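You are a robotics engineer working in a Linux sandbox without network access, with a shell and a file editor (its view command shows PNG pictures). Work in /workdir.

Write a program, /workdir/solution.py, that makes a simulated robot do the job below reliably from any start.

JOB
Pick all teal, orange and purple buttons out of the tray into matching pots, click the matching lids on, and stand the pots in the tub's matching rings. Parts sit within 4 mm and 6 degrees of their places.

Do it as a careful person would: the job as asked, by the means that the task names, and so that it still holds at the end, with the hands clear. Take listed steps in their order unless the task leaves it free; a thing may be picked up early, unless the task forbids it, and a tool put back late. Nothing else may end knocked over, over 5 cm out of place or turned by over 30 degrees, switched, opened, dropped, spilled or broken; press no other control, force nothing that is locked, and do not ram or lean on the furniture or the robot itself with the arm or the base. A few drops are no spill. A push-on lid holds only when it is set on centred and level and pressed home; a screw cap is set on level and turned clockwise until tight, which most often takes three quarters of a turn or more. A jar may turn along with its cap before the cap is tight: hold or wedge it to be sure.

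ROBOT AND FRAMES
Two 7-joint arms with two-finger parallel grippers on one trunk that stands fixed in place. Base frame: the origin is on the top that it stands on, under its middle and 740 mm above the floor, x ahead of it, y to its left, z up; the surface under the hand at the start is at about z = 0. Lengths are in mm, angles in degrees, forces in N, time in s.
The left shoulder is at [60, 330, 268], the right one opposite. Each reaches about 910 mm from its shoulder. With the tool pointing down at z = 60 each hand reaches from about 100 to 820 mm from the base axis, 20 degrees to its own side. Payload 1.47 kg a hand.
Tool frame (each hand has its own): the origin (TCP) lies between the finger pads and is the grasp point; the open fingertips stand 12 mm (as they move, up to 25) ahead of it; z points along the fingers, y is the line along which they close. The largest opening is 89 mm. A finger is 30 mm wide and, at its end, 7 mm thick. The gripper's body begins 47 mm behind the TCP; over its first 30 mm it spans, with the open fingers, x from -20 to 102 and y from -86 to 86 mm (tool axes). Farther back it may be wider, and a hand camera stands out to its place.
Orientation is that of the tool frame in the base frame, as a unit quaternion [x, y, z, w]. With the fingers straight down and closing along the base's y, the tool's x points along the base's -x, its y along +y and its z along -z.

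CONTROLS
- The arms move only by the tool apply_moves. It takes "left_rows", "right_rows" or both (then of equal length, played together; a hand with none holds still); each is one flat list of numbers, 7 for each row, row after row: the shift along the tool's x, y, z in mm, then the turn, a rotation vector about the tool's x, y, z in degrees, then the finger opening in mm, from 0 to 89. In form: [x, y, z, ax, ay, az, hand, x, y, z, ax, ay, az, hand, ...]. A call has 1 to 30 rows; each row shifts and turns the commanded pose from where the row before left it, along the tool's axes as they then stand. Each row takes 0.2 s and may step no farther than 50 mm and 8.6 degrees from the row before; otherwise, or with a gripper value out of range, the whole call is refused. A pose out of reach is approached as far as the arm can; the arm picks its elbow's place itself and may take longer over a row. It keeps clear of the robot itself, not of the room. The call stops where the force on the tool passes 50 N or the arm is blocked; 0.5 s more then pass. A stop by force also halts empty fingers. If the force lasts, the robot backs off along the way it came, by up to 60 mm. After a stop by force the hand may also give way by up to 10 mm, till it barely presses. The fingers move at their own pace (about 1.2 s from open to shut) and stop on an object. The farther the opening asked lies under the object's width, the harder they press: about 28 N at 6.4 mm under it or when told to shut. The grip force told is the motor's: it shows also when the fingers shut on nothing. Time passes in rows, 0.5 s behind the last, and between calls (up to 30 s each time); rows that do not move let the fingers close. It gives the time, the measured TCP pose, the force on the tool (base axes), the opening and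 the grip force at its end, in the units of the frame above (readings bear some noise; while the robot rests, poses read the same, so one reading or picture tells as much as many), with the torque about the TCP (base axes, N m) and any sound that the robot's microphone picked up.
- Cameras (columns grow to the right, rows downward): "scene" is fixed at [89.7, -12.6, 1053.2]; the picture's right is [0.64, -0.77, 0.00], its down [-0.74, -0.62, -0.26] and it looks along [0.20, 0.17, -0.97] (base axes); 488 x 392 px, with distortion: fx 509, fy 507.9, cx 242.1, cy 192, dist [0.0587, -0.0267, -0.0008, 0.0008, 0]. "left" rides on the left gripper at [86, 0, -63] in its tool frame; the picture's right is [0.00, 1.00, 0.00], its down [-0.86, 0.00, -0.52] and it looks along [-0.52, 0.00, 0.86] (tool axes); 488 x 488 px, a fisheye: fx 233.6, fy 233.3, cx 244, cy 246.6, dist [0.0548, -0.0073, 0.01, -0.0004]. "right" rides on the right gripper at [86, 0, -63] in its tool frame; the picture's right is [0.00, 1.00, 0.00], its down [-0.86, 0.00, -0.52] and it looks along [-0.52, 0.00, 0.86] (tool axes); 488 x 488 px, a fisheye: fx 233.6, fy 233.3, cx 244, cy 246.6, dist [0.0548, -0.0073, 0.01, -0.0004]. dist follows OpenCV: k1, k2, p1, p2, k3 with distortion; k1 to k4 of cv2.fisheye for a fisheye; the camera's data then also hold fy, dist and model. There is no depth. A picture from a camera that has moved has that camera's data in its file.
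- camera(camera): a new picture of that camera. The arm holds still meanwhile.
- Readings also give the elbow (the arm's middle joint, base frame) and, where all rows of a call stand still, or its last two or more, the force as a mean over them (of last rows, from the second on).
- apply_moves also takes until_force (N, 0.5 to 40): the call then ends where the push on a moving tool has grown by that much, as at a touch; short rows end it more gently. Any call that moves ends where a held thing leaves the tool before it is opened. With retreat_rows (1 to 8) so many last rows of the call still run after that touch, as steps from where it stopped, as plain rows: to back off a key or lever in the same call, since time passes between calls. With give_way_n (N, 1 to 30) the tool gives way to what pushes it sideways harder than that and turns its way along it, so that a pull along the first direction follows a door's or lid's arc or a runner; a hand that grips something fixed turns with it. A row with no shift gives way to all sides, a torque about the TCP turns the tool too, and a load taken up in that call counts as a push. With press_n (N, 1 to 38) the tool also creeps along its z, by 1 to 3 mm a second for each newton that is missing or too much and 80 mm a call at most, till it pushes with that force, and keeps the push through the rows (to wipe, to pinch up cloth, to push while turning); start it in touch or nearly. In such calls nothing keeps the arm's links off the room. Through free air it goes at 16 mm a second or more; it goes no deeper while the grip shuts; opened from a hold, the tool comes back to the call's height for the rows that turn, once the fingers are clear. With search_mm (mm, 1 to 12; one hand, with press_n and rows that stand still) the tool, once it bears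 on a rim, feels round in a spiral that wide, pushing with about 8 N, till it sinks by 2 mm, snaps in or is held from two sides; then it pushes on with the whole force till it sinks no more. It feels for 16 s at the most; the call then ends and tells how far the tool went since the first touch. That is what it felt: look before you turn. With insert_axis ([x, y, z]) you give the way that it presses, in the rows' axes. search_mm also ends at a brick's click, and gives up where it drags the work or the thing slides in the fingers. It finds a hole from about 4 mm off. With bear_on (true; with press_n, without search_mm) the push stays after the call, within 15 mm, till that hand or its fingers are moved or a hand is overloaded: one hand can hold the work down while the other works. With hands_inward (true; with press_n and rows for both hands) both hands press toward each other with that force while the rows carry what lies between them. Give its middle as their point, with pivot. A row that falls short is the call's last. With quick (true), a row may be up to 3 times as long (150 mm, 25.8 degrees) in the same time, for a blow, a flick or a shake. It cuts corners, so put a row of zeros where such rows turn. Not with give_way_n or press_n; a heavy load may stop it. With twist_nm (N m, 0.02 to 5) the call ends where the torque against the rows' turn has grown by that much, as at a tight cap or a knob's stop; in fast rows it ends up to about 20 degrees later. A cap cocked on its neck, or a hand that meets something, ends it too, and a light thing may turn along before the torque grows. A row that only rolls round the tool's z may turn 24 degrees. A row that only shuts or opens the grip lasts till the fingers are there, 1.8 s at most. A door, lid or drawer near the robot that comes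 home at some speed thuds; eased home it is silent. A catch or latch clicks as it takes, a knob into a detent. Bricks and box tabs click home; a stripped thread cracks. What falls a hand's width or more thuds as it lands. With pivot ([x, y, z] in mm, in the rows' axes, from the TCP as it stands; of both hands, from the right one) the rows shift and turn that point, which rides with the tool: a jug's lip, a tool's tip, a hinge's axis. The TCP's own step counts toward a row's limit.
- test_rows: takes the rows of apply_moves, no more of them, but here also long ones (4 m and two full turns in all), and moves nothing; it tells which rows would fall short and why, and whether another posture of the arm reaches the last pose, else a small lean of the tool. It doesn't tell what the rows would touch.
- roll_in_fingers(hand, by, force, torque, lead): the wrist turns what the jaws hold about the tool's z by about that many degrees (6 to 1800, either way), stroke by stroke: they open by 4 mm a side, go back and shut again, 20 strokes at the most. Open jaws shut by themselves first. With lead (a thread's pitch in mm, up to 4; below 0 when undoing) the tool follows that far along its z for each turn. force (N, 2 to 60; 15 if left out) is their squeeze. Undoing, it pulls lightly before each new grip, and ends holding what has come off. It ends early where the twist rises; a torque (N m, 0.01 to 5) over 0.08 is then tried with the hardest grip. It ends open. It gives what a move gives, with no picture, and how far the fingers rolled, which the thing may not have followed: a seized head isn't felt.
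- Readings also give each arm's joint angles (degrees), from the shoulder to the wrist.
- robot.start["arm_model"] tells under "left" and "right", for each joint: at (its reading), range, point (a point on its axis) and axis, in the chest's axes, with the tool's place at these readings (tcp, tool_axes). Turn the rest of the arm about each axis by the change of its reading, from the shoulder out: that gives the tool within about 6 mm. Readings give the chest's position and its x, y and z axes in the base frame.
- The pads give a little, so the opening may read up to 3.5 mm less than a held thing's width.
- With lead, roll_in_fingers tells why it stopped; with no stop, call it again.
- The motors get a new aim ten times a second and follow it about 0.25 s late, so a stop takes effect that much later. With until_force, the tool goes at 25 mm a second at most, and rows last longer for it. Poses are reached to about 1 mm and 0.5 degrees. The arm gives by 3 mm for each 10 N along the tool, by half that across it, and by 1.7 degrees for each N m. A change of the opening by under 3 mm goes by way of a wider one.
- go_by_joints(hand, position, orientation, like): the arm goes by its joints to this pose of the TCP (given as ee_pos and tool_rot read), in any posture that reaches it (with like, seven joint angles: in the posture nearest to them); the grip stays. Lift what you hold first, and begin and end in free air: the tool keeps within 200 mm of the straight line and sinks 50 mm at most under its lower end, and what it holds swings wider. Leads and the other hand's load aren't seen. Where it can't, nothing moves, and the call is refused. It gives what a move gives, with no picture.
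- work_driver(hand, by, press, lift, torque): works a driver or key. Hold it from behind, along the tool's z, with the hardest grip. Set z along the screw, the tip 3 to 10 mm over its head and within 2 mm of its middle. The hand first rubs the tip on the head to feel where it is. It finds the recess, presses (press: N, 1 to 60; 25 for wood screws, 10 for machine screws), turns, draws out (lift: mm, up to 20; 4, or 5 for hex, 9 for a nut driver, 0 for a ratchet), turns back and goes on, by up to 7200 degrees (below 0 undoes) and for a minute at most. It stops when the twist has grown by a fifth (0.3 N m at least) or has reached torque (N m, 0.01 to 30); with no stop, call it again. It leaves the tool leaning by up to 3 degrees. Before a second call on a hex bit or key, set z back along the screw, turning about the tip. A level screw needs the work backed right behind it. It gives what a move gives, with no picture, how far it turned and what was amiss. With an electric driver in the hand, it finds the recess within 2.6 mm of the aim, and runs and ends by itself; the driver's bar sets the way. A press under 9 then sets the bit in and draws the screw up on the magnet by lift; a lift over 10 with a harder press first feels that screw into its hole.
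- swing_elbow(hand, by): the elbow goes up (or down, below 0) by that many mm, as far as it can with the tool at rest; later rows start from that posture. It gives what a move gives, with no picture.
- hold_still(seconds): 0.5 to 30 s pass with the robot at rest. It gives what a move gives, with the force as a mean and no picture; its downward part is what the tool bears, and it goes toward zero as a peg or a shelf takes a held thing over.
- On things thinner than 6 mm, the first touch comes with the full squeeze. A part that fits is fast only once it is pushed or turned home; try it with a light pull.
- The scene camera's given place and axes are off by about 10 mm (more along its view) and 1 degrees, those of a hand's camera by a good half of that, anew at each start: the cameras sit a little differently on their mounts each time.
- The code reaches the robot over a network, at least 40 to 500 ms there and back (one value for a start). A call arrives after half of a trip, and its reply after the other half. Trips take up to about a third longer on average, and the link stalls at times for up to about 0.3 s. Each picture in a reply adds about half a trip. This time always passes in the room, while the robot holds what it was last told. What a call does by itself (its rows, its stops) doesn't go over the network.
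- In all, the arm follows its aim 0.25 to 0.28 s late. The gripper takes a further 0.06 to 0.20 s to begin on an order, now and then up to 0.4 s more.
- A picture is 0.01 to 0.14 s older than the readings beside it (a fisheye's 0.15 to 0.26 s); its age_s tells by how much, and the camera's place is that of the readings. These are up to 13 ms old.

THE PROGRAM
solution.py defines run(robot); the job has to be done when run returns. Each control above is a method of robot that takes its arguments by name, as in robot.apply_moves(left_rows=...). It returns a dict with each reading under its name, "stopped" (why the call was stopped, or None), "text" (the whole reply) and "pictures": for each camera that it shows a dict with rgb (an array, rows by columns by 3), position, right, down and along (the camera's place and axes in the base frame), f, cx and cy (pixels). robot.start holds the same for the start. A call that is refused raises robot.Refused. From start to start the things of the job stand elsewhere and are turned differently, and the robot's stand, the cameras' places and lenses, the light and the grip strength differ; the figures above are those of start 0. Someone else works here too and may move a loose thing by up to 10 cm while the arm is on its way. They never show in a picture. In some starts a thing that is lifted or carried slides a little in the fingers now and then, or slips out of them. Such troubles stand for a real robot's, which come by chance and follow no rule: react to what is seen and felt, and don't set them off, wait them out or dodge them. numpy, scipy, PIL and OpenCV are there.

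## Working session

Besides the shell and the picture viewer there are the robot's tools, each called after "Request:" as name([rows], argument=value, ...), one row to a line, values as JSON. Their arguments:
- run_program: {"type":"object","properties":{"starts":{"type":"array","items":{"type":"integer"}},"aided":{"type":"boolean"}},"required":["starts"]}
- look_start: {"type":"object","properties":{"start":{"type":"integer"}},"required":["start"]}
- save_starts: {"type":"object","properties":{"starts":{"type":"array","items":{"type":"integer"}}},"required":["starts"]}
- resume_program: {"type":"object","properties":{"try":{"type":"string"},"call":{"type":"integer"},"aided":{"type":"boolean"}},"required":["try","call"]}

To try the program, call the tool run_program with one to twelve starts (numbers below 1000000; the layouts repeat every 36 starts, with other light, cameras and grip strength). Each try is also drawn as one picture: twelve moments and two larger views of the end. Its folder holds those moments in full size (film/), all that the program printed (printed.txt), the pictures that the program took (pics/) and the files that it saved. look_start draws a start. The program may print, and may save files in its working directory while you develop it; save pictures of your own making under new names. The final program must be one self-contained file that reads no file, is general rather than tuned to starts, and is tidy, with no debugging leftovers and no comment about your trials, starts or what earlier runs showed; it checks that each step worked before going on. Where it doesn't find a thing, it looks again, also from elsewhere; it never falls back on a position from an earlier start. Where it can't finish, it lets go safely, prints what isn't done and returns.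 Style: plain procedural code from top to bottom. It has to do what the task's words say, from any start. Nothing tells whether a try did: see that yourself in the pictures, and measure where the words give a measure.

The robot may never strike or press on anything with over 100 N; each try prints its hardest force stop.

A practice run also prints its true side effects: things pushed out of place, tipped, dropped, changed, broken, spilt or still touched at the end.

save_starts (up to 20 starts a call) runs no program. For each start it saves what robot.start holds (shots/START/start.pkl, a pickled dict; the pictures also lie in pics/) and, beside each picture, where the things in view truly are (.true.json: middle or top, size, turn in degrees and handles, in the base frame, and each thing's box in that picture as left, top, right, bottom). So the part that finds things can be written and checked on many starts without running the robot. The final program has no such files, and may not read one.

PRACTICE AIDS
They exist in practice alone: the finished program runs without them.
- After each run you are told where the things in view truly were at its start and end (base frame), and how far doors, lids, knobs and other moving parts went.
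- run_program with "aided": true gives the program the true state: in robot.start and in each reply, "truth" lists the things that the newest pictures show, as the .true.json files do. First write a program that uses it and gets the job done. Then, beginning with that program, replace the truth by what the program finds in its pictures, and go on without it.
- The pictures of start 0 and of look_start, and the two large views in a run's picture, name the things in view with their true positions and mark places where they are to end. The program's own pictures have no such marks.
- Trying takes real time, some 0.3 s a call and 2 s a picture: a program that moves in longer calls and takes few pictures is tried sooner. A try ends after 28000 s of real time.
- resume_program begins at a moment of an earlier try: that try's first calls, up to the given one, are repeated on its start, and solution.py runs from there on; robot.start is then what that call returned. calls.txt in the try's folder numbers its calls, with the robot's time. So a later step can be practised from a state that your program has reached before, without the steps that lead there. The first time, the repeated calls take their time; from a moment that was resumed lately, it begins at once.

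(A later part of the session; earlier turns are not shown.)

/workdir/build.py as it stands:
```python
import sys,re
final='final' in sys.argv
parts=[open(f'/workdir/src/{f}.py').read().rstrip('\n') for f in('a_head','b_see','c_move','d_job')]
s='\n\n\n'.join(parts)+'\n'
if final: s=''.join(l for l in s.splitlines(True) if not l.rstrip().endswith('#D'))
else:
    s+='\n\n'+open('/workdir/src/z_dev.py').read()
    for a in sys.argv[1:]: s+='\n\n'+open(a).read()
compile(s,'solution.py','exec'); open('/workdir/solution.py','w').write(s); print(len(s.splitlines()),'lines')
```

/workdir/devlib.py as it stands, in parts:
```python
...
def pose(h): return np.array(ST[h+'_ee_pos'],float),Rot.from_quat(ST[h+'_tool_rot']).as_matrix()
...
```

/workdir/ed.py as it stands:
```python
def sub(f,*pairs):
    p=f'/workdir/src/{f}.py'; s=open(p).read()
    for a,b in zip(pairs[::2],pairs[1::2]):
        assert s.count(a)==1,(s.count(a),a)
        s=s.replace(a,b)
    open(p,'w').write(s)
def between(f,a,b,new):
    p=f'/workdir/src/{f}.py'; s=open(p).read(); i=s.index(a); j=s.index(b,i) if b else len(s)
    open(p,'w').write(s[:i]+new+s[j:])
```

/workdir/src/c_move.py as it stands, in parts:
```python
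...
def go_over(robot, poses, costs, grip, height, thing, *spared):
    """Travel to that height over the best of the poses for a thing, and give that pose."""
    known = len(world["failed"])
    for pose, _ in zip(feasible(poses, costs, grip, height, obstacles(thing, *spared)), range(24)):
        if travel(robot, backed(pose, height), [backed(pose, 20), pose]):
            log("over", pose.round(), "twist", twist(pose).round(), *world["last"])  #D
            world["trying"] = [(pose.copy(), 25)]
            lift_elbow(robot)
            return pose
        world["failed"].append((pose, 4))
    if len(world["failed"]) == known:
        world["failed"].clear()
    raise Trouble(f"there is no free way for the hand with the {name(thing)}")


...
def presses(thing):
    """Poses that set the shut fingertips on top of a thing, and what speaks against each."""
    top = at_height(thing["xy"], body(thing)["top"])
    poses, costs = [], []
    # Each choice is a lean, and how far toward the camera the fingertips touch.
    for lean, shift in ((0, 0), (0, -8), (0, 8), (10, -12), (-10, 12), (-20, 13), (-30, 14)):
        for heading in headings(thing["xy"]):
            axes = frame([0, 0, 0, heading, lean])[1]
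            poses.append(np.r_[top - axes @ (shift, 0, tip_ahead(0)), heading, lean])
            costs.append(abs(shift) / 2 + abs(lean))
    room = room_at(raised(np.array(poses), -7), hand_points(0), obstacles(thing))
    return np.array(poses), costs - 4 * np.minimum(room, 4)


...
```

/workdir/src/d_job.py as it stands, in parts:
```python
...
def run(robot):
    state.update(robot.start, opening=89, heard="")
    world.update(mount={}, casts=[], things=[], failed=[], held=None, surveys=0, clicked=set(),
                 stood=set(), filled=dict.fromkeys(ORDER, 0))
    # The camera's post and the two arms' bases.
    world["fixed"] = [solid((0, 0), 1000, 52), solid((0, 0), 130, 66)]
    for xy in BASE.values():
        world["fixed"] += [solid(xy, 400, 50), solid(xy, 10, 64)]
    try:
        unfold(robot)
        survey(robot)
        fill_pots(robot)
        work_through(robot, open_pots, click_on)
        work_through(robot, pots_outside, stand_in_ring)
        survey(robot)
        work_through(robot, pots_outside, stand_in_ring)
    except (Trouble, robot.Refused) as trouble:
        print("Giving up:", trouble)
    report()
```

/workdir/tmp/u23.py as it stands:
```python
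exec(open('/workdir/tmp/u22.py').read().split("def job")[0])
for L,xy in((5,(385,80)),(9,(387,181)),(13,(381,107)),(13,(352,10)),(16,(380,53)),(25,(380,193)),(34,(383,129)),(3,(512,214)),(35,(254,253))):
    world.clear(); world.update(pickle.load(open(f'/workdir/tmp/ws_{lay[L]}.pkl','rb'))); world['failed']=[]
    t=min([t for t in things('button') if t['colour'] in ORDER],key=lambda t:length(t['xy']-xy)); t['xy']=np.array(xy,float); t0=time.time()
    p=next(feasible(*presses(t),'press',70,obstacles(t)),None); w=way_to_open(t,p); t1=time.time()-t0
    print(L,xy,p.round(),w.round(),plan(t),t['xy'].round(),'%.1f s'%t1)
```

Request:
run_program(starts=[143,119,355,357,324,325,327,329,330,332,333,334], aided=true)

```text
start 143: the program ran to its end; ended at 804 s after 655 calls; force stops 0; side effects: none; picture: runs/036_start143/film.png
truly, at the start (base frame, mm): order tub middle [440.0, 126.0, 12.0], turned -92.0 degrees; teal button pot middle [356.0, 316.0, 21.0], turned -99.0 degrees; teal coat button middle [342.0, 204.0, 11.0], turned 167.0 degrees; teal coat button middle [311.0, -189.0, 7.0], turned 137.0 degrees; teal coat button middle [255.0, 255.0, 7.0], turned 133.0 degrees; teal coat button middle [356.0, -149.0, 7.0], turned -88.0 degrees; orange button pot middle [449.0, 328.0, 21.0], turned 40.0 degrees; orange coat button middle [180.0, 111.0, 7.0], turned 173.0 degrees; orange coat button middle [390.0, -102.0, 7.0], turned -148.0 degrees; orange coat button middle [132.0, 238.0, 7.0], turned 157.0 degrees; orange coat button middle [178.0, 280.0, 7.0], turned 108.0 degrees; purple button pot middle [279.0, 329.0, 21.0], turned -178.0 degrees; purple coat button middle [221.0, 315.0, 7.0], turned -87.0 degrees; purple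 coat button middle [251.0, 98.0, 11.0], turned -77.0 degrees; purple coat button middle [168.0, 52.0, 7.0], turned -55.0 degrees; teal snap lid middle [274.0, -66.0, 5.0], turned 87.0 degrees
truly, at the end (base frame, mm): order tub middle [439.0, 125.0, 12.0], turned -93.0 degrees; teal button pot middle [442.0, 200.0, 24.0], turned -114.0 degrees; orange button pot middle [439.0, 125.0, 24.0], turned 12.0 degrees; purple button pot middle [436.0, 51.0, 24.0], turned 146.0 degrees; teal snap lid middle [442.0, 200.0, 43.0], turned 160.0 degrees; orange snap lid middle [439.0, 125.0, 43.0], turned -54.0 degrees; purple snap lid middle [436.0, 51.0, 43.0], turned -32.0 degrees; medium teal button middle [261.0, 474.0, 14.0], turned 90.0 degrees; large black button middle [317.0, 474.0, 14.0], turned 90.0 degrees; small teal button middle [261.0, 416.0, 14.0], turned 90.0 degrees; large orange button middle [317.0, 416.0, 14.0], turned 90.0 degrees; button block middle [345.0, 445.0, 6.0], turned -90.0 degrees; small black button middle [373.0, 474.0, 14.0], turned 90.0 degrees; small orange button middle [373.0, 416.0, 14.0], turned 90.0 degrees; small pink button middle [429.0, 474.0, 14.0], turned 90.0 degrees; empty shade card middle [335.0, 650.0, 7.0], turned -90.0 degrees
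Looking again: the teal button is not where it was
Looking again: the teal button is not where it was
Looking again: the teal button is not where it was
Done.

start 119: the program ran to its end; ended at 576 s after 434 calls; force stops 0; side effects: none; picture: runs/036_start119/film.png
truly, at the start (base frame, mm): order tub middle [453.0, 5.0, 12.0], turned -88.0 degrees; teal button pot middle [388.0, 207.0, 21.0], turned -87.0 degrees; teal coat button middle [351.0, 21.0, 11.0], turned 116.0 degrees; teal coat button middle [509.0, -292.0, 7.0], turned 162.0 degrees; teal coat button middle [504.0, 286.0, 7.0], turned -68.0 degrees; teal coat button middle [172.0, 31.0, 7.0], turned 169.0 degrees; orange button pot middle [470.0, 201.0, 21.0], turned 84.0 degrees; orange coat button middle [146.0, -96.0, 7.0], turned -24.0 degrees; orange coat button middle [116.0, 198.0, 7.0], turned -38.0 degrees; orange coat button middle [201.0, -147.0, 7.0], turned -3.0 degrees; orange coat button middle [160.0, 143.0, 7.0], turned 80.0 degrees; purple button pot middle [273.0, 210.0, 21.0], turned -83.0 degrees; purple coat button middle [200.0, 130.0, 7.0], turned 131.0 degrees; purple coat button middle [162.0, -205.0, 7.0], turned -10.0 degrees; purple coat button middle [224.0, -68.0, 11.0], turned 55.0 degrees; teal snap lid middle [271.0, -172.0, 5.0], turned 58.0 degrees
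truly, at the end (base frame, mm): order tub middle [453.0, 6.0, 12.0], turned -88.0 degrees; teal button pot middle [450.0, 81.0, 24.0], turned -100.0 degrees; orange button pot middle [453.0, 6.0, 24.0], turned 62.0 degrees; purple button pot middle [456.0, -68.0, 24.0], turned -99.0 degrees; teal snap lid middle [450.0, 81.0, 43.0], turned 142.0 degrees; orange snap lid middle [453.0, 6.0, 43.0], turned 111.0 degrees; purple snap lid middle [456.0, -68.0, 43.0], turned 45.0 degrees; medium teal button middle [261.0, 374.0, 14.0], turned 90.0 degrees; empty shade card middle [335.0, 550.0, 7.0], turned -90.0 degrees; large black button middle [317.0, 374.0, 14.0], turned 90.0 degrees; small black button middle [373.0, 374.0, 14.0], turned 90.0 degrees; small teal button middle [261.0, 316.0, 14.0], turned 90.0 degrees; button block middle [345.0, 345.0, 6.0], turned -90.0 degrees; large orange button middle [317.0, 316.0, 14.0], turned 90.0 degrees; small orange button middle [373.0, 316.0, 14.0], turned 90.0 degrees; small pink button middle [429.0, 374.0, 14.0], turned 90.0 degrees
Done.

start 355: the program ran to its end; ended at 631 s after 444 calls; force stops 0; side effects: none; picture: runs/036_start355/film.png
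truly, at the start (base frame, mm): order tub middle [437.0, 124.0, 12.0], turned -89.0 degrees; teal button pot middle [382.0, 340.0, 21.0], turned -98.0 degrees; teal coat button middle [164.0, -73.0, 7.0], turned 52.0 degrees; teal coat button middle [500.0, -176.0, 7.0], turned -67.0 degrees; teal coat button middle [269.0, 256.0, 7.0], turned -67.0 degrees; teal coat button middle [228.0, -128.0, 7.0], turned 88.0 degrees; orange button pot middle [502.0, 375.0, 21.0], turned 10.0 degrees; orange coat button middle [97.0, 243.0, 7.0], turned 145.0 degrees; orange coat button middle [356.0, 78.0, 11.0], turned -42.0 degrees; orange coat button middle [285.0, -173.0, 7.0], turned -40.0 degrees; orange coat button middle [150.0, 249.0, 7.0], turned 80.0 degrees; purple button pot middle [290.0, 317.0, 21.0], turned -107.0 degrees; purple coat button middle [192.0, 232.0, 7.0], turned 123.0 degrees; purple coat button middle [275.0, 20.0, 11.0], turned 172.0 degrees; purple coat button middle [143.0, 110.0, 7.0], turned 139.0 degrees; teal snap lid middle [373.0, -68.0, 5.0], turned -78.0 degrees
truly, at the end (base frame, mm): order tub middle [434.0, 123.0, 12.0], turned -91.0 degrees; teal button pot middle [436.0, 198.0, 24.0], turned -109.0 degrees; orange button pot middle [435.0, 124.0, 24.0], turned -34.0 degrees; purple button pot middle [433.0, 50.0, 24.0], turned -139.0 degrees; teal snap lid middle [436.0, 198.0, 43.0], turned -35.0 degrees; orange snap lid middle [435.0, 124.0, 43.0], turned 139.0 degrees; purple snap lid middle [433.0, 50.0, 43.0], turned 71.0 degrees; medium teal button middle [261.0, 474.0, 14.0], turned 90.0 degrees; small teal button middle [261.0, 416.0, 14.0], turned 90.0 degrees; large black button middle [317.0, 474.0, 14.0],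 turned 90.0 degrees; large orange button middle [317.0, 416.0, 14.0], turned 90.0 degrees; button block middle [345.0, 445.0, 6.0], turned -90.0 degrees; small black button middle [373.0, 474.0, 14.0], turned 90.0 degrees; small orange button middle [373.0, 416.0, 14.0], turned 90.0 degrees; small pink button middle [429.0, 474.0, 14.0], turned 90.0 degrees; empty shade card middle [335.0, 650.0, 7.0], turned -90.0 degrees
Done.

start 357: the program ran to its end; ended at 684 s after 498 calls; force stops 0; side effects: none; picture: runs/036_start357/film.png
truly, at the start (base frame, mm): order tub middle [453.0, 81.0, 12.0], turned -88.0 degrees; teal button pot middle [350.0, 282.0, 21.0], turned -93.0 degrees; teal coat button middle [181.0, 208.0, 7.0], turned -162.0 degrees; teal coat button middle [553.0, -220.0, 7.0], turned 10.0 degrees; teal coat button middle [274.0, -102.0, 7.0], turned 63.0 degrees; teal coat button middle [284.0, 112.0, 11.0], turned -176.0 degrees; orange button pot middle [453.0, 290.0, 21.0], turned -127.0 degrees; orange coat button middle [403.0, -161.0, 7.0], turned 80.0 degrees; orange coat button middle [179.0, -92.0, 7.0], turned -23.0 degrees; orange coat button middle [159.0, 114.0, 7.0], turned 101.0 degrees; orange coat button middle [357.0, 220.0, 7.0], turned -179.0 degrees; purple button pot middle [266.0, 287.0, 21.0], turned -107.0 degrees; purple coat button middle [209.0, -139.0, 7.0], turned 45.0 degrees; purple coat button middle [272.0, -26.0, 11.0], turned -146.0 degrees; purple coat button middle [171.0, 3.0, 7.0], turned -54.0 degrees; teal snap lid middle [390.0, -285.0, 5.0], turned -20.0 degrees
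truly, at the end (base frame, mm): order tub middle [453.0, 81.0, 12.0], turned -87.0 degrees; teal button pot middle [449.0, 154.0, 24.0], turned -108.0 degrees; orange button pot middle [453.0, 80.0, 24.0], turned -153.0 degrees; purple button pot middle [457.0, 7.0, 24.0], turned -53.0 degrees; teal snap lid middle [449.0, 154.0, 43.0], turned 46.0 degrees; orange snap lid middle [453.0, 80.0, 43.0], turned 124.0 degrees; purple snap lid middle [457.0, 7.0, 43.0], turned 110.0 degrees; medium teal button middle [261.0, 424.0, 14.0], turned 90.0 degrees; large black button middle [317.0, 424.0, 14.0], turned 90.0 degrees; small teal button middle [261.0, 366.0, 14.0], turned 90.0 degrees; large orange button middle [317.0, 366.0, 14.0], turned 90.0 degrees; small black button middle [373.0, 424.0, 14.0], turned 90.0 degrees; button block middle [345.0, 395.0, 6.0], turned -90.0 degrees; small orange button middle [373.0, 366.0, 14.0], turned 90.0 degrees; empty shade card middle [335.0, 600.0, 7.0], turned -90.0 degrees; small pink button middle [429.0, 424.0, 14.0], turned 90.0 degrees
Looking again: the fingers missed the teal button
Done.

start 324: the program ran to its end; ended at 744 s after 440 calls; force stops 0; side effects: none; picture: runs/036_start324/film.png
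truly, at the start (base frame, mm): order tub middle [453.0, 137.0, 12.0], turned -94.0 degrees; teal button pot middle [362.0, 322.0, 21.0], turned 1.0 degrees; teal coat button middle [527.0, 432.0, 7.0], turned 89.0 degrees; teal coat button middle [284.0, -91.0, 7.0], turned 112.0 degrees; teal coat button middle [182.0, 132.0, 7.0], turned -171.0 degrees; teal coat button middle [121.0, 108.0, 7.0], turned 119.0 degrees; orange button pot middle [461.0, 324.0, 21.0], turned -89.0 degrees; orange coat button middle [287.0, 213.0, 11.0], turned 65.0 degrees; orange coat button middle [292.0, 277.0, 7.0], turned 124.0 degrees; orange coat button middle [353.0, 263.0, 7.0], turned -101.0 degrees; orange coat button middle [131.0, 48.0, 7.0], turned -24.0 degrees; purple button pot middle [245.0, 344.0, 21.0], turned -68.0 degrees; purple coat button middle [150.0, 176.0, 7.0], turned 168.0 degrees; purple coat button middle [176.0, 272.0, 7.0], turned -152.0 degrees; purple coat button middle [161.0, -53.0, 7.0], turned 8.0 degrees; teal snap lid middle [405.0, -165.0, 5.0], turned 141.0 degrees
truly, at the end (base frame, mm): order tub middle [453.0, 137.0, 12.0], turned -94.0 degrees; teal button pot middle [459.0, 212.0, 24.0], turned -14.0 degrees; orange button pot middle [453.0, 138.0, 24.0], turned -114.0 degrees; purple button pot middle [448.0, 63.0, 24.0], turned 142.0 degrees; teal snap lid middle [459.0, 212.0, 43.0], turned -130.0 degrees; orange snap lid middle [453.0, 138.0, 43.0], turned -172.0 degrees; purple snap lid middle [448.0, 63.0, 43.0], turned -51.0 degrees; medium teal button middle [261.0, 474.0, 14.0], turned 90.0 degrees; small teal button middle [261.0, 416.0, 14.0], turned 90.0 degrees; large black button middle [317.0, 474.0, 14.0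], turned 90.0 degrees; large orange button middle [317.0, 416.0, 14.0], turned 90.0 degrees; button block middle [345.0, 445.0, 6.0], turned -90.0 degrees; small black button middle [373.0, 474.0, 14.0], turned 90.0 degrees; small orange button middle [373.0, 416.0, 14.0], turned 90.0 degrees; small pink button middle [429.0, 474.0, 14.0], turned 90.0 degrees; empty shade card middle [335.0, 650.0, 7.0], turned -90.0 degrees
Done.

start 325: the program ran to its end; ended at 672 s after 436 calls; force stops 0; side effects: none; picture: runs/036_start325/film.png
truly, at the start (base frame, mm): order tub middle [445.0, 120.0, 12.0], turned -90.0 degrees; teal button pot middle [376.0, 338.0, 21.0], turned -107.0 degrees; teal coat button middle [137.0, 153.0, 7.0], turned 76.0 degrees; teal coat button middle [258.0, -177.0, 7.0], turned -39.0 degrees; teal coat button middle [586.0, 367.0, 7.0], turned 144.0 degrees; teal coat button middle [151.0, -19.0, 7.0], turned -127.0 degrees; orange button pot middle [483.0, 315.0, 21.0], turned -178.0 degrees; orange coat button middle [276.0, 9.0, 11.0], turned -16.0 degrees; orange coat button middle [208.0, -14.0, 7.0], turned -111.0 degrees; orange coat button middle [291.0, -100.0, 7.0], turned -106.0 degrees; orange coat button middle [267.0, 340.0, 7.0], turned 67.0 degrees; purple button pot middle [113.0, 224.0, 21.0], turned -142.0 degrees; purple coat button middle [258.0, 175.0, 11.0], turned -179.0 degrees; purple coat button middle [250.0, 283.0, 7.0], turned 128.0 degrees; purple coat button middle [283.0, -35.0, 7.0], turned -28.0 degrees; teal snap lid middle [363.0, -218.0, 5.0], turned -112.0 degrees
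truly, at the end (base frame, mm): order tub middle [444.0, 120.0, 12.0], turned -90.0 degrees; teal button pot middle [444.0, 194.0, 24.0], turned -128.0 degrees; orange button pot middle [445.0, 119.0, 24.0], turned 155.0 degrees; purple button pot middle [444.0, 45.0, 24.0], turned -24.0 degrees; teal snap lid middle [444.0, 194.0, 43.0], turned -71.0 degrees; orange snap lid middle [445.0, 119.0, 43.0], turned 97.0 degrees; purple snap lid middle [444.0, 45.0, 43.0], turned 14.0 degrees; medium teal button middle [261.0, 474.0, 14.0], turned 90.0 degrees; small teal button middle [261.0, 416.0, 14.0], turned 90.0 degrees; large black button middle [317.0, 474.0, 14.0], turned 90.0 degrees; large orange button middle [317.0, 416.0, 14.0], turned 90.0 degrees; button block middle [345.0, 445.0, 6.0], turned -90.0 degrees; small black button middle [373.0, 474.0, 14.0], turned 90.0 degrees; small orange button middle [373.0, 416.0, 14.0], turned 90.0 degrees; small pink button middle [429.0, 474.0, 14.0], turned 90.0 degrees; empty shade card middle [335.0, 650.0, 7.0], turned -90.0 degrees
Done.

start 327: the program ran to its end; ended at 675 s after 488 calls; force stops 0; side effects: none; picture: runs/036_start327/film.png
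truly, at the start (base frame, mm): order tub middle [454.0, 132.0, 12.0], turned -88.0 degrees; teal button pot middle [408.0, 308.0, 21.0], turned -102.0 degrees; teal coat button middle [261.0, -34.0, 7.0], turned 99.0 degrees; teal coat button middle [174.0, -8.0, 7.0], turned -1.0 degrees; teal coat button middle [161.0, 187.0, 7.0], turned -47.0 degrees; teal coat button middle [492.0, 305.0, 7.0], turned -117.0 degrees; orange button pot middle [515.0, 417.0, 21.0], turned -5.0 degrees; orange coat button middle [285.0, 232.0, 11.0], turned 30.0 degrees; orange coat button middle [224.0, 93.0, 11.0], turned -152.0 degrees; orange coat button middle [432.0, -193.0, 7.0], turned -36.0 degrees; orange coat button middle [347.0, -170.0, 7.0], turned -99.0 degrees; purple button pot middle [300.0, 339.0, 21.0], turned 4.0 degrees; purple coat button middle [389.0, -118.0, 7.0], turned -11.0 degrees; purple coat button middle [350.0, 26.0, 11.0], turned -58.0 degrees; purple coat button middle [181.0, 141.0, 7.0], turned -75.0 degrees; teal snap lid middle [322.0, -64.0, 5.0], turned 93.0 degrees
truly, at the end (base frame, mm): order tub middle [454.0, 132.0, 12.0], turned -88.0 degrees; teal button pot middle [451.0, 205.0, 24.0], turned -116.0 degrees; teal coat button middle [439.0, 215.0, 15.0], turned 38.0 degrees; orange button pot middle [454.0, 133.0, 24.0], turned 7.0 degrees; purple button pot middle [457.0, 58.0, 24.0], turned -22.0 degrees; teal snap lid middle [451.0, 205.0, 43.0], turned 132.0 degrees; orange snap lid middle [454.0, 133.0, 43.0], turned 31.0 degrees; purple snap lid middle [457.0, 58.0, 43.0], turned 24.0 degrees; medium teal button middle [261.0, 474.0, 14.0], turned 90.0 degrees; small teal button middle [261.0, 416.0, 14.0], turned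 90.0 degrees; large black button middle [317.0, 474.0, 14.0], turned 90.0 degrees; large orange button middle [317.0, 416.0, 14.0], turned 90.0 degrees; button block middle [345.0, 445.0, 6.0], turned -90.0 degrees; small black button middle [373.0, 474.0, 14.0], turned 90.0 degrees; small orange button middle [373.0, 416.0, 14.0], turned 90.0 degrees; small pink button middle [429.0, 474.0, 14.0], turned 90.0 degrees
Looking again: the fingers missed the teal button
Done.

start 329: the program ran to its end; ended at 705 s after 521 calls; force stops 0; side effects: none; picture: runs/036_start329/film.png
truly, at the start (base frame, mm): order tub middle [444.0, 122.0, 12.0], turned -91.0 degrees; teal button pot middle [368.0, 342.0, 21.0], turned -79.0 degrees; teal coat button middle [184.0, 1.0, 7.0], turned 30.0 degrees; teal coat button middle [293.0, 290.0, 7.0], turned 179.0 degrees; teal coat button middle [185.0, 327.0, 7.0], turned 32.0 degrees; teal coat button middle [357.0, 49.0, 11.0], turned -92.0 degrees; orange button pot middle [452.0, 319.0, 21.0], turned 15.0 degrees; orange coat button middle [173.0, -105.0, 7.0], turned -169.0 degrees; orange coat button middle [364.0, -115.0, 7.0], turned 171.0 degrees; orange coat button middle [462.0, -59.0, 7.0], turned -51.0 degrees; orange coat button middle [294.0, 365.0, 7.0], turned 59.0 degrees; purple button pot middle [132.0, 122.0, 21.0], turned -112.0 degrees; purple coat button middle [250.0, 31.0, 11.0], turned -154.0 degrees; purple coat button middle [230.0, 319.0, 7.0], turned 12.0 degrees; purple coat button middle [305.0, -191.0, 7.0], turned 145.0 degrees; teal snap lid middle [284.0, -60.0, 5.0], turned -10.0 degrees
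truly, at the end (base frame, mm): order tub middle [444.0, 122.0, 12.0], turned -91.0 degrees; teal button pot middle [444.0, 196.0, 24.0], turned -99.0 degrees; orange button pot middle [443.0, 122.0, 24.0], turned -11.0 degrees; purple button pot middle [442.0, 47.0, 24.0], turned -67.0 degrees; teal snap lid middle [444.0, 196.0, 43.0], turned 12.0 degrees; orange snap lid middle [443.0, 122.0, 43.0], turned -121.0 degrees; purple snap lid middle [442.0, 47.0, 43.0], turned 118.0 degrees; medium teal button middle [261.0, 474.0, 14.0], turned 90.0 degrees; small teal button middle [261.0, 416.0, 14.0], turned 90.0 degrees; large black button middle [317.0, 474.0, 14.0], turned 90.0 degrees; large orange button middle [317.0, 416.0, 14.0], turned 90.0 degrees; button block middle [345.0, 445.0, 6.0], turned -90.0 degrees; small black button middle [373.0, 474.0, 14.0], turned 90.0 degrees; small orange button middle [373.0, 416.0, 14.0], turned 90.0 degrees; small pink button middle [429.0, 474.0, 14.0], turned 90.0 degrees; empty shade card middle [335.0, 650.0, 7.0], turned -90.0 degrees
Looking again: the fingers missed the teal button
Done.

start 330: the program ran to its end; ended at 709 s after 440 calls; force stops 0; side effects: none; picture: runs/036_start330/film.png
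truly, at the start (base frame, mm): order tub middle [445.0, 120.0, 12.0], turned -90.0 degrees; teal button pot middle [361.0, 326.0, 21.0], turned -100.0 degrees; teal coat button middle [291.0, 167.0, 11.0], turned 136.0 degrees; teal coat button middle [179.0, 159.0, 7.0], turned -7.0 degrees; teal coat button middle [154.0, 275.0, 7.0], turned 124.0 degrees; teal coat button middle [439.0, -133.0, 7.0], turned 85.0 degrees; orange button pot middle [450.0, 342.0, 21.0], turned 167.0 degrees; orange coat button middle [305.0, 368.0, 7.0], turned 91.0 degrees; orange coat button middle [362.0, -67.0, 7.0], turned 97.0 degrees; orange coat button middle [214.0, 276.0, 7.0], turned 5.0 degrees; orange coat button middle [235.0, 38.0, 11.0], turned -96.0 degrees; purple button pot middle [93.0, 115.0, 21.0], turned 92.0 degrees; purple coat button middle [169.0, 201.0, 7.0], turned 48.0 degrees; purple coat button middle [344.0, 18.0, 11.0], turned -53.0 degrees; purple coat button middle [342.0, -170.0, 7.0], turned -174.0 degrees; teal snap lid middle [290.0, -60.0, 5.0], turned 76.0 degrees
truly, at the end (base frame, mm): order tub middle [442.0, 119.0, 12.0], turned -93.0 degrees; teal button pot middle [445.0, 194.0, 24.0], turned -118.0 degrees; orange button pot middle [441.0, 120.0, 24.0], turned 145.0 degrees; purple button pot middle [438.0, 44.0, 24.0], turned 137.0 degrees; teal snap lid middle [445.0, 194.0, 43.0], turned 128.0 degrees; orange snap lid middle [441.0, 120.0, 43.0], turned 157.0 degrees; purple snap lid middle [438.0, 44.0, 43.0], turned 107.0 degrees; medium teal button middle [261.0, 474.0, 14.0], turned 90.0 degrees; small teal button middle [261.0, 416.0, 14.0], turned 90.0 degrees; large black button middle [317.0, 474.0, 14.0], turned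 90.0 degrees; large orange button middle [317.0, 416.0, 14.0], turned 90.0 degrees; button block middle [345.0, 445.0, 6.0], turned -90.0 degrees; small black button middle [373.0, 474.0, 14.0], turned 90.0 degrees; small orange button middle [373.0, 416.0, 14.0], turned 90.0 degrees; small pink button middle [429.0, 474.0, 14.0], turned 90.0 degrees; empty shade card middle [335.0, 650.0, 7.0], turned -90.0 degrees
Done.

start 332: the program ran to its end; ended at 713 s after 430 calls; force stops 0; side effects: none; picture: runs/036_start332/film.png
truly, at the start (base frame, mm): order tub middle [439.0, 132.0, 12.0], turned -91.0 degrees; teal button pot middle [379.0, 304.0, 21.0], turned -89.0 degrees; teal coat button middle [154.0, 254.0, 7.0], turned 163.0 degrees; teal coat button middle [179.0, 145.0, 7.0], turned -76.0 degrees; teal coat button middle [320.0, 277.0, 7.0], turned -170.0 degrees; teal coat button middle [324.0, 124.0, 11.0], turned 176.0 degrees; orange button pot middle [462.0, 328.0, 21.0], turned -83.0 degrees; orange coat button middle [446.0, -87.0, 7.0], turned -126.0 degrees; orange coat button middle [488.0, 390.0, 7.0], turned 158.0 degrees; orange coat button middle [124.0, 173.0, 7.0], turned -52.0 degrees; orange coat button middle [128.0, 92.0, 7.0], turned 124.0 degrees; purple button pot middle [305.0, 336.0, 21.0], turned -94.0 degrees; purple coat button middle [406.0, -84.0, 7.0], turned -17.0 degrees; purple coat button middle [225.0, 349.0, 7.0], turned 93.0 degrees; purple coat button middle [168.0, 313.0, 7.0], turned -133.0 degrees; teal snap lid middle [260.0, -69.0, 5.0], turned 161.0 degrees
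truly, at the end (base frame, mm): order tub middle [442.0, 131.0, 12.0], turned -93.0 degrees; teal button pot middle [446.0, 205.0, 24.0], turned -104.0 degrees; orange button pot middle [442.0, 131.0, 24.0], turned -112.0 degrees; purple button pot middle [438.0, 59.0, 24.0], turned -129.0 degrees; teal snap lid middle [446.0, 205.0, 43.0], turned -116.0 degrees; orange snap lid middle [442.0, 131.0, 43.0], turned 164.0 degrees; purple snap lid middle [438.0, 59.0, 43.0], turned -115.0 degrees; medium teal button middle [261.0, 474.0, 14.0], turned 90.0 degrees; small teal button middle [261.0, 416.0, 14.0], turned 90.0 degrees; large black button middle [317.0, 474.0, 14.0], turned 90.0 degrees; large orange button middle [317.0, 416.0, 14.0], turned 90.0 degrees; button block middle [345.0, 445.0, 6.0], turned -90.0 degrees; small black button middle [373.0, 474.0, 14.0], turned 90.0 degrees; small orange button middle [373.0, 416.0, 14.0], turned 90.0 degrees; small pink button middle [429.0, 474.0, 14.0], turned 90.0 degrees; empty shade card middle [335.0, 650.0, 7.0], turned -90.0 degrees
Done.

start 333: the program ran to its end; ended at 613 s after 485 calls; force stops 0; side effects: none; picture: runs/036_start333/film.png
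truly, at the start (base frame, mm): order tub middle [447.0, 120.0, 12.0], turned -90.0 degrees; teal button pot middle [366.0, 322.0, 21.0], turned 104.0 degrees; teal coat button middle [242.0, 272.0, 7.0], turned -102.0 degrees; teal coat button middle [126.0, 0.0, 7.0], turned -9.0 degrees; teal coat button middle [238.0, -38.0, 7.0], turned 151.0 degrees; teal coat button middle [321.0, 209.0, 11.0], turned 174.0 degrees; orange button pot middle [491.0, 304.0, 21.0], turned -104.0 degrees; orange coat button middle [165.0, -57.0, 7.0], turned 97.0 degrees; orange coat button middle [597.0, 369.0, 7.0], turned -18.0 degrees; orange coat button middle [139.0, 214.0, 7.0], turned 67.0 degrees; orange coat button middle [231.0, 22.0, 11.0], turned -28.0 degrees; purple button pot middle [277.0, 333.0, 21.0], turned -93.0 degrees; purple coat button middle [272.0, -138.0, 7.0], turned 15.0 degrees; purple coat button middle [130.0, 52.0, 7.0], turned -141.0 degrees; purple coat button middle [198.0, 296.0, 7.0], turned -54.0 degrees; teal snap lid middle [312.0, -59.0, 5.0], turned 71.0 degrees
truly, at the end (base frame, mm): order tub middle [447.0, 120.0, 12.0], turned -90.0 degrees; teal button pot middle [447.0, 195.0, 24.0], turned 85.0 degrees; orange button pot middle [446.0, 120.0, 24.0], turned -129.0 degrees; purple button pot middle [446.0, 46.0, 24.0], turned -119.0 degrees; teal snap lid middle [447.0, 195.0, 43.0], turned 118.0 degrees; orange snap lid middle [446.0, 120.0, 43.0], turned 110.0 degrees; purple snap lid middle [446.0, 46.0, 43.0], turned -65.0 degrees; medium teal button middle [261.0, 474.0, 14.0], turned 90.0 degrees; small teal button middle [261.0, 416.0, 14.0], turned 90.0 degrees; large black button middle [317.0, 474.0, 14.0], turned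 90.0 degrees; large orange button middle [317.0, 416.0, 14.0], turned 90.0 degrees; button block middle [345.0, 445.0, 6.0], turned -90.0 degrees; small black button middle [373.0, 474.0, 14.0], turned 90.0 degrees; small orange button middle [373.0, 416.0, 14.0], turned 90.0 degrees; small pink button middle [429.0, 474.0, 14.0], turned 90.0 degrees; empty shade card middle [335.0, 650.0, 7.0], turned -90.0 degrees
Looking again: the fingers missed the orange button
Done.

start 334: the program ran to its end; ended at 602 s after 446 calls; force stops 0; side effects: none; picture: runs/036_start334/film.png
truly, at the start (base frame, mm): order tub middle [450.0, 138.0, 12.0], turned -84.0 degrees; teal button pot middle [370.0, 314.0, 21.0], turned -103.0 degrees; teal coat button middle [185.0, 346.0, 7.0], turned 82.0 degrees; teal coat button middle [155.0, 267.0, 7.0], turned -103.0 degrees; teal coat button middle [260.0, -84.0, 7.0], turned 4.0 degrees; teal coat button middle [159.0, -21.0, 7.0], turned 159.0 degrees; orange button pot middle [456.0, 343.0, 21.0], turned -58.0 degrees; orange coat button middle [112.0, 170.0, 7.0], turned -19.0 degrees; orange coat button middle [268.0, -121.0, 7.0], turned 3.0 degrees; orange coat button middle [209.0, 271.0, 7.0], turned 138.0 degrees; orange coat button middle [164.0, 155.0, 7.0], turned -162.0 degrees; purple button pot middle [274.0, 292.0, 21.0], turned -101.0 degrees; purple coat button middle [475.0, -152.0, 7.0], turned 3.0 degrees; purple coat button middle [224.0, 164.0, 11.0], turned -152.0 degrees; purple coat button middle [347.0, 205.0, 11.0], turned -80.0 degrees; teal snap lid middle [348.0, -201.0, 5.0], turned 169.0 degrees
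truly, at the end (base frame, mm): order tub middle [450.0, 138.0, 12.0], turned -84.0 degrees; teal button pot middle [442.0, 212.0, 24.0], turned -116.0 degrees; orange button pot middle [451.0, 138.0, 24.0], turned -86.0 degrees; purple button pot middle [457.0, 65.0, 24.0], turned -135.0 degrees; teal snap lid middle [442.0, 212.0, 43.0], turned -70.0 degrees; orange snap lid middle [451.0, 138.0, 43.0], turned 87.0 degrees; purple snap lid middle [457.0, 65.0, 43.0], turned 83.0 degrees; medium teal button middle [261.0, 474.0, 14.0], turned 90.0 degrees; small teal button middle [261.0, 416.0, 14.0], turned 90.0 degrees; large black button middle [317.0, 474.0, 14.0], turned 90.0 degrees; large orange button middle [317.0, 416.0, 14.0], turned 90.0 degrees; button block middle [345.0, 445.0, 6.0], turned -90.0 degrees; small black button middle [373.0, 474.0, 14.0], turned 90.0 degrees; small orange button middle [373.0, 416.0, 14.0], turned 90.0 degrees; small pink button middle [429.0, 474.0, 14.0], turned 90.0 degrees; empty shade card middle [335.0, 650.0, 7.0], turned -90.0 degrees
Done.
```

```bash
cd /workdir && python3 summ.py 036 | cut -c1-200; grep -n "DRAW\|PRINT" runs/036_start143/log.txt; grep -A7 "DRAW OUT" runs/036_start143/log.txt | cut -c1-200
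```

```text
== 036_start119 real 891 s
   calibrate left [-6.4 -8.2  5.7 -0.3  0.4  0.2] misfit 0.15 22 | panel 544 turn 0 slope 0.62 foot 527 -124 300
   lids ['0.0s', '-0.2s', '-0.2s'] rings ['0.1', '0.5', '0.2'] searches 3 refused 0 setdown 0 surveys 3
   |j| max [ 62  76  59 176  48  92 148] room min 1.1
   button 1.00/0.59/1.9 pot 0.90/0.95/1.6 lid 1.00/1.00/0.8 closed 1.00/1.00/1.3 ring 1.00/0.38/1.2
   576 Done.
== 036_start143 real 1246 s
   calibrate left [-2.5  2.9  5.4 -0.2 -0.4 -0.1] misfit 0.17 24 | panel 486 turn -2 slope 0.54 foot 514 19 443
   lids ['0.5s', '0.2s', '-0.1s'] rings ['1.5', '0.3', '0.1'] searches 2 refused 0 setdown 1 surveys 6
   |j| max [ 52  62  67 181  40  82 148] room min 3.2
   button 0.01/0.00/33.4 pot 0.79/0.86/1.8 lid 1.00/0.99/0.7 closed 1.00/1.00/1.5 ring 1.00/0.39/1.4
   177 Looking again: the teal button is not where it was
   404 Looking again: the teal button is not where it was
   478 Looking again: the teal button is not where it was
   804 Done.
== 036_start324 real 1012 s
   calibrate left [ 1.8 -0.4  0.9  0.2 -0.7 -0.1] misfit 0.13 23 | panel 623 turn 0 slope 0.62 foot 525 -92 332
   lids ['0.1s', '-0.2s', '0.0s'] rings ['-0.1', '-0.2', '0.1'] searches 2 refused 0 setdown 1 surveys 3
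   |j| max [ 72  58  57 178  29  83 150] room min 6.0
   pot 0.88/0.92/1.4 button 0.98/0.74/1.7 lid 1.00/0.93/1.2 closed 0.88/1.00/1.8 ring 1.00/0.36/0.6
   743 Done.
== 036_start325 real 977 s
   calibrate left [ 6.4 -1.3 -2.1  0.4  0.1 -0.9] misfit 0.13 24 | panel 829 turn 0 slope 0.58 foot 528 -92 332
   lids ['0.0s', '0.1s', '-0.1s'] rings ['0.1', '0.0', '-0.0'] searches 3 refused 0 setdown 1 surveys 3
   |j| max [ 86  60  76 177  45  83 150] room min 0.4
   button 0.88/0.50/1.8 pot 0.92/0.93/1.7 lid 1.00/0.94/1.2 closed 0.86/1.00/1.6 ring 0.86/0.32/0.9
   671 Done.
== 036_start327 real 1031 s
   calibrate left [10.2  0.9 -8.4 -0.4 -0.2 -0.3] misfit 0.13 25 | panel 706 turn 0 slope 0.58 foot 528 -91 333
   lids ['0.1s', '0.4s', '-0.1s'] rings ['0.0', '-0.1', '0.2'] searches 3 refused 0 setdown 0 surveys 4
   |j| max [ 74  73 123 178  48  89 150] room min 2.1
   button 0.83/0.50/1.6 pot 0.91/0.93/1.3 lid 1.00/0.99/1.1 closed 0.95/1.00/1.9 ring 1.00/0.41/0.7
   213 Looking again: the fingers missed the teal button
   675 Done.
== 036_start329 real 1043 s
   calibrate left [ 5.  -5.3 -4.3 -0.4 -0.2 -0.2] misfit 0.17 24 | panel 966 turn -2 slope 0.58 foot 510 -95 329
   lids ['0.4s', '0.0s', '0.2s'] rings ['0.1', '0.3', '-0.1'] searches 2 refused 0 setdown 1 surveys 4
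   |j| max [ 74  62  60 180  36  82 153] room min 2.1
   button 1.00/0.68/1.5 pot 0.79/0.92/1.6 lid 0.99/0.99/0.9 closed 0.86/1.00/1.3 ring 1.00/0.39/0.9
   89 Looking again: the fingers missed the teal button
   705 Done.
== 036_start330 real 1044 s
   calibrate left [-5.7 -2.8 -2.5  0.1 -0.2  0.2] misfit 0.13 24 | panel 1030 turn -4 slope 0.58 foot 514 -122 302
   lids ['0.5s', '-0.1s', '0.2s'] rings ['-0.3', '0.1', '0.2'] searches 2 refused 0 setdown 1 surveys 3
   |j| max [ 77  66  65 178  41  85 145] room min 2.0
   button 0.90/0.47/2.1 pot 0.93/0.96/1.7 lid 0.95/1.00/0.6 closed 1.00/1.00/1.8 ring 1.00/0.35/0.6
   708 Done.
== 036_start332 real 1025 s
   calibrate left [ 0.4 -1.5  2.  -0.3  0.7 -0.1] misfit 0.12 24 | panel 1082 turn -2 slope 0.58 foot 513 -66 358
   lids ['0.1s', '0.0s', '0.1s'] rings ['0.1', '0.1', '-0.4'] searches 3 refused 0 setdown 0 surveys 3
   |j| max [ 66  60 124 179  44  84 147] room min 5.0
   button 1.00/0.85/1.6 pot 0.88/0.95/1.5 lid 1.00/1.00/0.6 closed 0.99/1.00/1.2 ring 1.00/0.38/1.3
   712 Done.
== 036_start333 real 943 s
   calibrate left [  5.6  -1.2 -12.4   0.4   0.   -0.1] misfit 0.17 24 | panel 594 turn -2 slope 0.58 foot 519 -161 263
   lids ['0.3s', '-0.0s', '0.0s'] rings ['0.0', '-0.0', '-0.0'] searches 3 refused 0 setdown 1 surveys 4
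   |j| max [ 48  68  64 178  42  84 153] room min 2.2
   button 0.68/0.41/2.2 pot 0.84/0.95/1.8 lid 1.00/1.00/0.3 closed 0.83/1.00/1.7 ring 1.00/0.38/1.1
   78 Looking again: the fingers missed the orange button
   613 Done.
== 036_start334 real 919 s
   calibrate left [ 1.1 -0.8  7.8  0.5 -0.1  0.4] misfit 0.14 23 | panel 1127 turn 0 slope 0.58 foot 527 -92 332
   lids ['0.1s', '0.1s', '0.1s'] rings ['0.5', '0.3', '0.2'] searches 2 refused 0 setdown 1 surveys 3
   |j| max [ 72  64  56 179  40  83 170] room min 3.3
   button 1.00/0.56/1.4 pot 0.87/0.93/0.9 lid 1.00/1.00/0.3 closed 1.00/1.00/1.5 ring 1.00/0.38/1.1
   602 Done.
== 036_start355 real 962 s
   calibrate left [  0.6  -5.6 -12.4   0.3   0.    0.6] misfit 0.13 23 | panel 929 turn 0 slope 0.58 foot 511 -100 324
   lids ['0.1s', '-0.0s', '0.1s'] rings ['-0.2', '0.4', '-0.1'] searches 4 refused 0 setdown 0 surveys 3
   |j| max [ 66  72  59 178  45  89 151] room min 4.0
   button 0.88/0.38/1.7 pot 0.92/0.96/1.2 lid 1.00/0.93/0.1 closed 0.97/0.92/0.9 ring 1.00/0.38/0.4
   631 Done.
== 036_start357 real 1022 s
   calibrate left [ 2.7  3.9  3.6  0.5  0.4 -0.1] misfit 0.12 23 | panel 1035 turn 0 slope 0.58 foot 528 -142 282
   lids ['0.2s', '0.1s', '0.1s'] rings ['0.0', '0.4', '0.3'] searches 3 refused 0 setdown 1 surveys 4
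   |j| max [ 66  64  57 178  39  82 146] room min 6.9
   button 0.89/0.47/1.4 pot 0.90/0.92/1.4 lid 1.00/0.96/0.6 closed 0.86/1.00/1.0 ring 1.00/0.34/0.7
   91 Looking again: the fingers missed the teal button
   684 Done.
122:155 DRAW OUT teal button [254. 253.]
139:PRINT Looking again: the teal button is not where it was
289:376 DRAW OUT teal button [254. 253.]
308:PRINT Looking again: the teal button is not where it was
341:448 DRAW OUT teal button [255. 253.]
359:PRINT Looking again: the teal button is not where it was
390:516 DRAW OUT teal button [256. 254.]
602:PRINT Done.
155 DRAW OUT teal button [254. 253.]
159    . l 12  [253.9, 250.9, 110.1, 268.2, -10.0] w 3.3 Fz 0.3 [32, -42, -2, 172, -12, 56, -53]  
159 over [255. 260.  41. -92. -10.] twist -72.0 room 3.4 margin 14.0
159   locate pic 26 teal button fit 1.00 share 0.50 shift [-4.9  0.2] ERR prior [2.3 0.6] best [-2.6  0.7] found [-2.6  0.7] z 7.0 tilt 0
161    . l 3  [255.5, 257.3, 110.0, -80.2, -10.1] w 3.3 Fz 0.1 [28, -41, -1, 171, -10, 56, -45]  
161 over [253. 265.  41. -80. -10.] twist -62.0 room 6.7 margin 18.0
161   locate pic 27 teal button fit 1.00 share 0.50 shift [0. 0.] ERR prior [-2.7  0.2] best [-1.2  0.7] found [-2.7  0.2] z 7.0 tilt 0
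164    . l 8 {'until_force': 4} [252.2, 264.9, 51.3, -80.6, -9.9] w 3.3 Fz 0.9 [26, -30, -1, 176, -14, 39, -44]  
--
376 DRAW OUT teal button [254. 253.]
381    . l 14  [253.7, 253.0, 108.5, 268.1, -10.1] w 2.8 Fz -0.1 [27, -43, 2, 172, -8, 55, -57]  
381 over [254. 260.  41. -92. -10.] twist -72.0 room 3.3 margin 13.0
381   locate pic 65 teal button fit 1.00 share 0.50 shift [-5.3  0.2] ERR prior [2.4 0.1] best [-2.9  0.3] found [-2.9  0.3] z 7.0 tilt 0
383    . l 3  [253.9, 256.6, 110.5, -80.4, -10.0] w 2.8 Fz -0.4 [25, -42, 4, 171, -6, 56, -48]  
383 over [253. 265.  41. -80. -10.] twist -62.0 room 7.0 margin 17.0
383   locate pic 66 teal button fit 1.00 share 0.50 shift [0. 0.] ERR prior [-2.9 -0.3] best [-1.6  0.4] found [-2.9 -0.3] z 7.0 tilt 0
386    . l 8 {'until_force': 4} [252.4, 264.0, 48.7, -80.5, -10.0] w 2.8 Fz 0.2 [21, -28, 4, 176, -9, 38, -47]  
--
448 DRAW OUT teal button [255. 253.]
455    . l swing  [240.8, 491.2, 201.4, -86.0, -0.2] w 88.4 Fz 0.5 [-34, -47, -6, 159, -5, 68, -122]  ['left hand out of reach, approached as far as the arm can: row 1']
457    . l 7  [253.8, 249.6, 109.0, 268.7, -9.9] w 2.2 Fz 0.1 [-1, -50, 38, 171, 23, 58, -80]  
457 over [255. 261.  41. -91. -10.] twist -72.0 room 4.1 margin 14.0
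458    . l swing  [254.0, 249.4, 108.6, 268.6, -9.9] w 2.6 Fz 0.3 [14, -44, 18, 172, 5, 54, -66]  ['left hand out of reach, approached as far as the arm can: row 1']
458   locate pic 83 teal button fit 1.00 share 0.50 shift [-4.4  0.4] ERR prior [1.6 0.1] best [-2.8  0.5] found [-2.8  0.5] z 7.0 tilt 0
460    . l 3  [254.4, 257.3, 111.4, -80.2, -9.9] w 2.3 Fz -0.5 [11, -44, 19, 171, 6, 56, -58]  
460 over [253. 265.  41. -80. -10.] twist -62.0 room 6.8 margin 18.0
--
516 DRAW OUT teal button [256. 254.]
523    . l swing  [248.3, 469.9, 237.6, -89.7, 0.4] w 88.8 Fz -0.6 [-24, -51, -9, 154, -7, 76, -118]  ['left hand out of reach, approached as far as the arm can: row 1']
525    . l 7  [257.2, 253.6, 109.6, 268.8, -10.2] w 3.6 Fz 0.2 [1, -48, 34, 171, 18, 56, -77]  
525 over [256. 261.  41. -91. -10.] twist -72.0 room 4.5 margin 15.0
526    . l swing  [257.1, 253.6, 109.7, 268.7, -10.2] w 3.6 Fz -0.4 [13, -44, 19, 172, 5, 54, -67]  ['left hand out of reach, approached as far as the arm can: row 1']
526   locate pic 101 teal button fit 1.00 share 0.50 shift [0. 0.] ERR prior [ 1.3 -0.3] best [-2.2  0.3] found [ 1.3 -0.3] z 7.0 tilt 0
530    . l 8 {'until_force': 4} [254.1, 262.1, 49.8, 268.8, -10.2] w 3.6 Fz 0.2 [10, -31, 22, 177, 4, 37, -65]  
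531    . l 2 {'until_force': 4} [256.1, 260.5, 48.9, 268.8, -9.7] w 3.6 Fz 0.0 [10, -30, 22, 177, 4, 36, -65]  
```

```bash
cd /workdir && sed -n '129,139p;397,410p' runs/036_start143/log.txt | cut -c1-220; ls runs/036_start143/pics | sed -n '50,58p'; cat mont.py crop.py
```

```text
164    . l 8 {'until_force': 4} [252.2, 264.9, 51.3, -80.6, -9.9] w 3.3 Fz 0.9 [26, -30, -1, 176, -14, 39, -44]  
165    . l 2 {'until_force': 4} [253.6, 264.6, 47.4, -80.6, -9.9] w 3.3 Fz 1.1 [25, -28, -1, 176, -14, 38, -44]  
166    . l 2 {'until_force': 4} [253.6, 264.8, 49.8, -80.2, -9.8] w 3.3 Fz -0.1 [25, -28, -1, 176, -14, 39, -44]  
168    . l 7 {'until_force': 3} [251.6, 264.2, 41.5, -80.6, -9.9] w 3.3 Fz 0.1 [25, -26, -1, 177, -15, 36, -43] stopped in row 6 (left hand): the force on the tool changed by as much as was asked; the commanded pose now 
171    . l 10 {'press_n': 4} [241.4, 290.4, 28.5, -80.6, -9.9] w 3.3 Fz 0.7 [20, -28, -3, 181, -19, 33, -46]  
173    . l 5  [242.3, 283.4, 94.8, -80.7, -10.3] w 3.3 Fz -0.4 [28, -47, -6, 176, -15, 56, -47]  
173 PICK teal button button [244. 281.]
177    . l 16  [251.1, 283.7, 97.2, 25.4, -10.2] w 32.5 Fz -0.8 [6, -39, 2, 172, 8, 56, 28]  
177 over [243. 281.  28.  25. -10.] twist 40.0 room 6.7 margin 14.0
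177   locate pic 28 teal button fit 0.01 share 0.00 shift [ 0.2 -4.5] ERR prior [  2.1 -28.3] best [  2.3 -32.7] found [  2.3 -32.7] z 7.0 tilt 0
PRINT Looking again: the teal button is not where it was
531    . l 2 {'until_force': 4} [256.1, 260.5, 48.9, 268.8, -9.7] w 3.6 Fz 0.0 [10, -30, 22, 177, 4, 36, -65]  
532    . l 6 {'until_force': 3} [257.7, 260.3, 40.7, 268.8, -9.7] w 3.6 Fz 0.9 [9, -27, 23, 177, 3, 32, -64] stopped in row 6 (left hand): the force on the tool changed by as much as was asked; the commanded pose now lie
535    . l 10 {'press_n': 4} [252.5, 285.7, 40.2, 268.8, -9.7] w 3.6 Fz 2.4 [7, -32, 19, 180, 2, 33, -69]  
537    . l 5  [252.6, 281.7, 92.9, 268.8, -10.0] w 3.6 Fz 0.3 [10, -46, 16, 176, 3, 52, -71]  
537 PICK teal button button [251. 279.]
540    . l 8  [256.5, 272.2, 97.6, -45.0, -10.0] w 32.5 Fz -0.5 [0, -39, 23, 170, 12, 56, -35]  
540 over [250. 280.  28. -45. -10.] twist -30.0 room 3.2 margin 25.0
540   locate pic 102 teal button fit 1.00 share 0.65 shift [2.  0.1] ERR prior [-0.9  0.7] best [-0.5  1. ] found [1.1 0.8] z 7.0 tilt 0
543    . l 7 {'until_force': 4} [250.7, 278.0, 47.6, -45.1, -10.0] w 32.5 Fz 0.6 [-1, -28, 26, 174, 12, 41, -34]  
546    . l 9 {'until_force': 3} [251.2, 277.6, 29.6, -44.6, -9.9] w 32.5 Fz 1.0 [-2, -22, 27, 175, 11, 35, -32]  
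547    . l 1  [251.4, 277.5, 29.7, -44.6, -10.0] w 18.9 Fz -0.4 [-2, -22, 27, 175, 11, 35, -32]  
548    . l 5  [256.0, 272.6, 87.9, -44.7, -9.7] w 18.9 Fz 0.4 [0, -37, 23, 171, 12, 53, -34]  
551    . l 7  [360.3, 311.4, 105.4, -34.2, -0.1] w 18.9 Fz -0.1 [-12, -22, 17, 160, 9, 41, -37]  
551 over [360. 311.  74. -34.   0.] twist -30.0 room 27.0 margin 95.0
110_left.png
129_left.json
129_left.png
139_left.json
139_left.png
143_left.json
143_left.png
147_left.json
147_left.png
import sys,cv2,numpy as np
# mont.py out cols scale files...
out,cols,sc=sys.argv[1],int(sys.argv[2]),float(sys.argv[3])
ims=[]
for f in sys.argv[4:]:
    im=cv2.imread(f); im=cv2.resize(im,(int(488*sc),int(488*sc*im.shape[0]/im.shape[1])),interpolation=cv2.INTER_CUBIC if sc>1 else cv2.INTER_AREA)
    c=np.zeros((int(488*sc),int(488*sc),3),np.uint8); c[:im.shape[0]]=im[:c.shape[0]]
    cv2.putText(c,f.split('/')[-1][:-4],(3,15),0,0.5,(0,255,255),1); ims.append(c)
while len(ims)%cols: ims.append(ims[0]*0)
cv2.imwrite(out,np.vstack([np.hstack(ims[i:i+cols]) for i in range(0,len(ims),cols)]))
import sys,glob,cv2,numpy as np
# crop.py run half cx cy cols idx...
F=sorted(glob.glob(f'/workdir/runs/{sys.argv[1]}/pics/*_left.png'),key=lambda f:int(f.split('/')[-1].split('_')[0])); h,cx,cy,cols=map(int,sys.argv[2:6]); ims=[]
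for i in sys.argv[6:]:
    im=cv2.resize(cv2.imread(F[int(i)])[cy-h:cy+h,cx-h:cx+h],(400,400),interpolation=cv2.INTER_CUBIC); cv2.putText(im,i,(3,15),0,0.5,(0,0,255),1); ims.append(im)
while len(ims)%cols: ims.append(ims[0]*0)
cv2.imwrite('/workdir/tmp/m2.png',np.vstack([np.hstack(ims[i:i+cols]) for i in range(0,len(ims),cols)]))
```

```bash
cd /workdir && cat > tmp/e3.py <<'E'
from ed import *
sub('c_move','(10, -12), (-10, 12), (-20, 13), (-30, 14))','(10, -9), (-10, 9), (-20, 10), (-30, 10))',
 'world["trying"] = [(pose.copy(), 25)]','world["trying"].append((pose.copy(), 25))')
sub('d_job','world.update(mount={}, casts=[], things=[], failed=[], held=None, surveys=0, clicked=set(),\n                 stood=set(), filled',
 'world.update(mount={}, casts=[], things=[], trying=[], failed=[], held=None, surveys=0,\n                 clicked=set(), stood=set(), filled')
E
PYTHONPATH=. python3 tmp/e3.py && python3 build.py && python3 tmp/u23.py | tail -1; ls runs | wc -l; grep -il "slip\|left the\|thud" runs/*/log.txt runs/*/printed.txt | head -20; grep -ih "slip\|thud" runs/*/log.txt | cut -c1-260 | head -20
```

```text
1429 lines
34 (383, 129) [383. 121.  40. -92.   0.] [ -0. -26.] draw0 draw0 FAIL [383.  77.] 0.5 s
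139
runs/018_start46/log.txt
runs/020_start47/log.txt
runs/020_start62/log.txt
runs/018_start46/printed.txt
runs/020_start47/printed.txt
runs/020_start62/printed.txt
PRINT Looking again: the load slipped from the fingersTraceback (most recent call last):
  File "/workdir/tmp/u23.py", line 5, in <module>
    p=next(feasible(*presses(t),'press',70,obstacles(t)),None); w=way_to_open(t,p); t1=time.time()-t0
                                                                  ~~~~~~~~~~~^^^^^
  File "c_move", line 346, in way_to_open
TypeError: unsupported operand type(s) for +: 'NoneType' and 'float'
```

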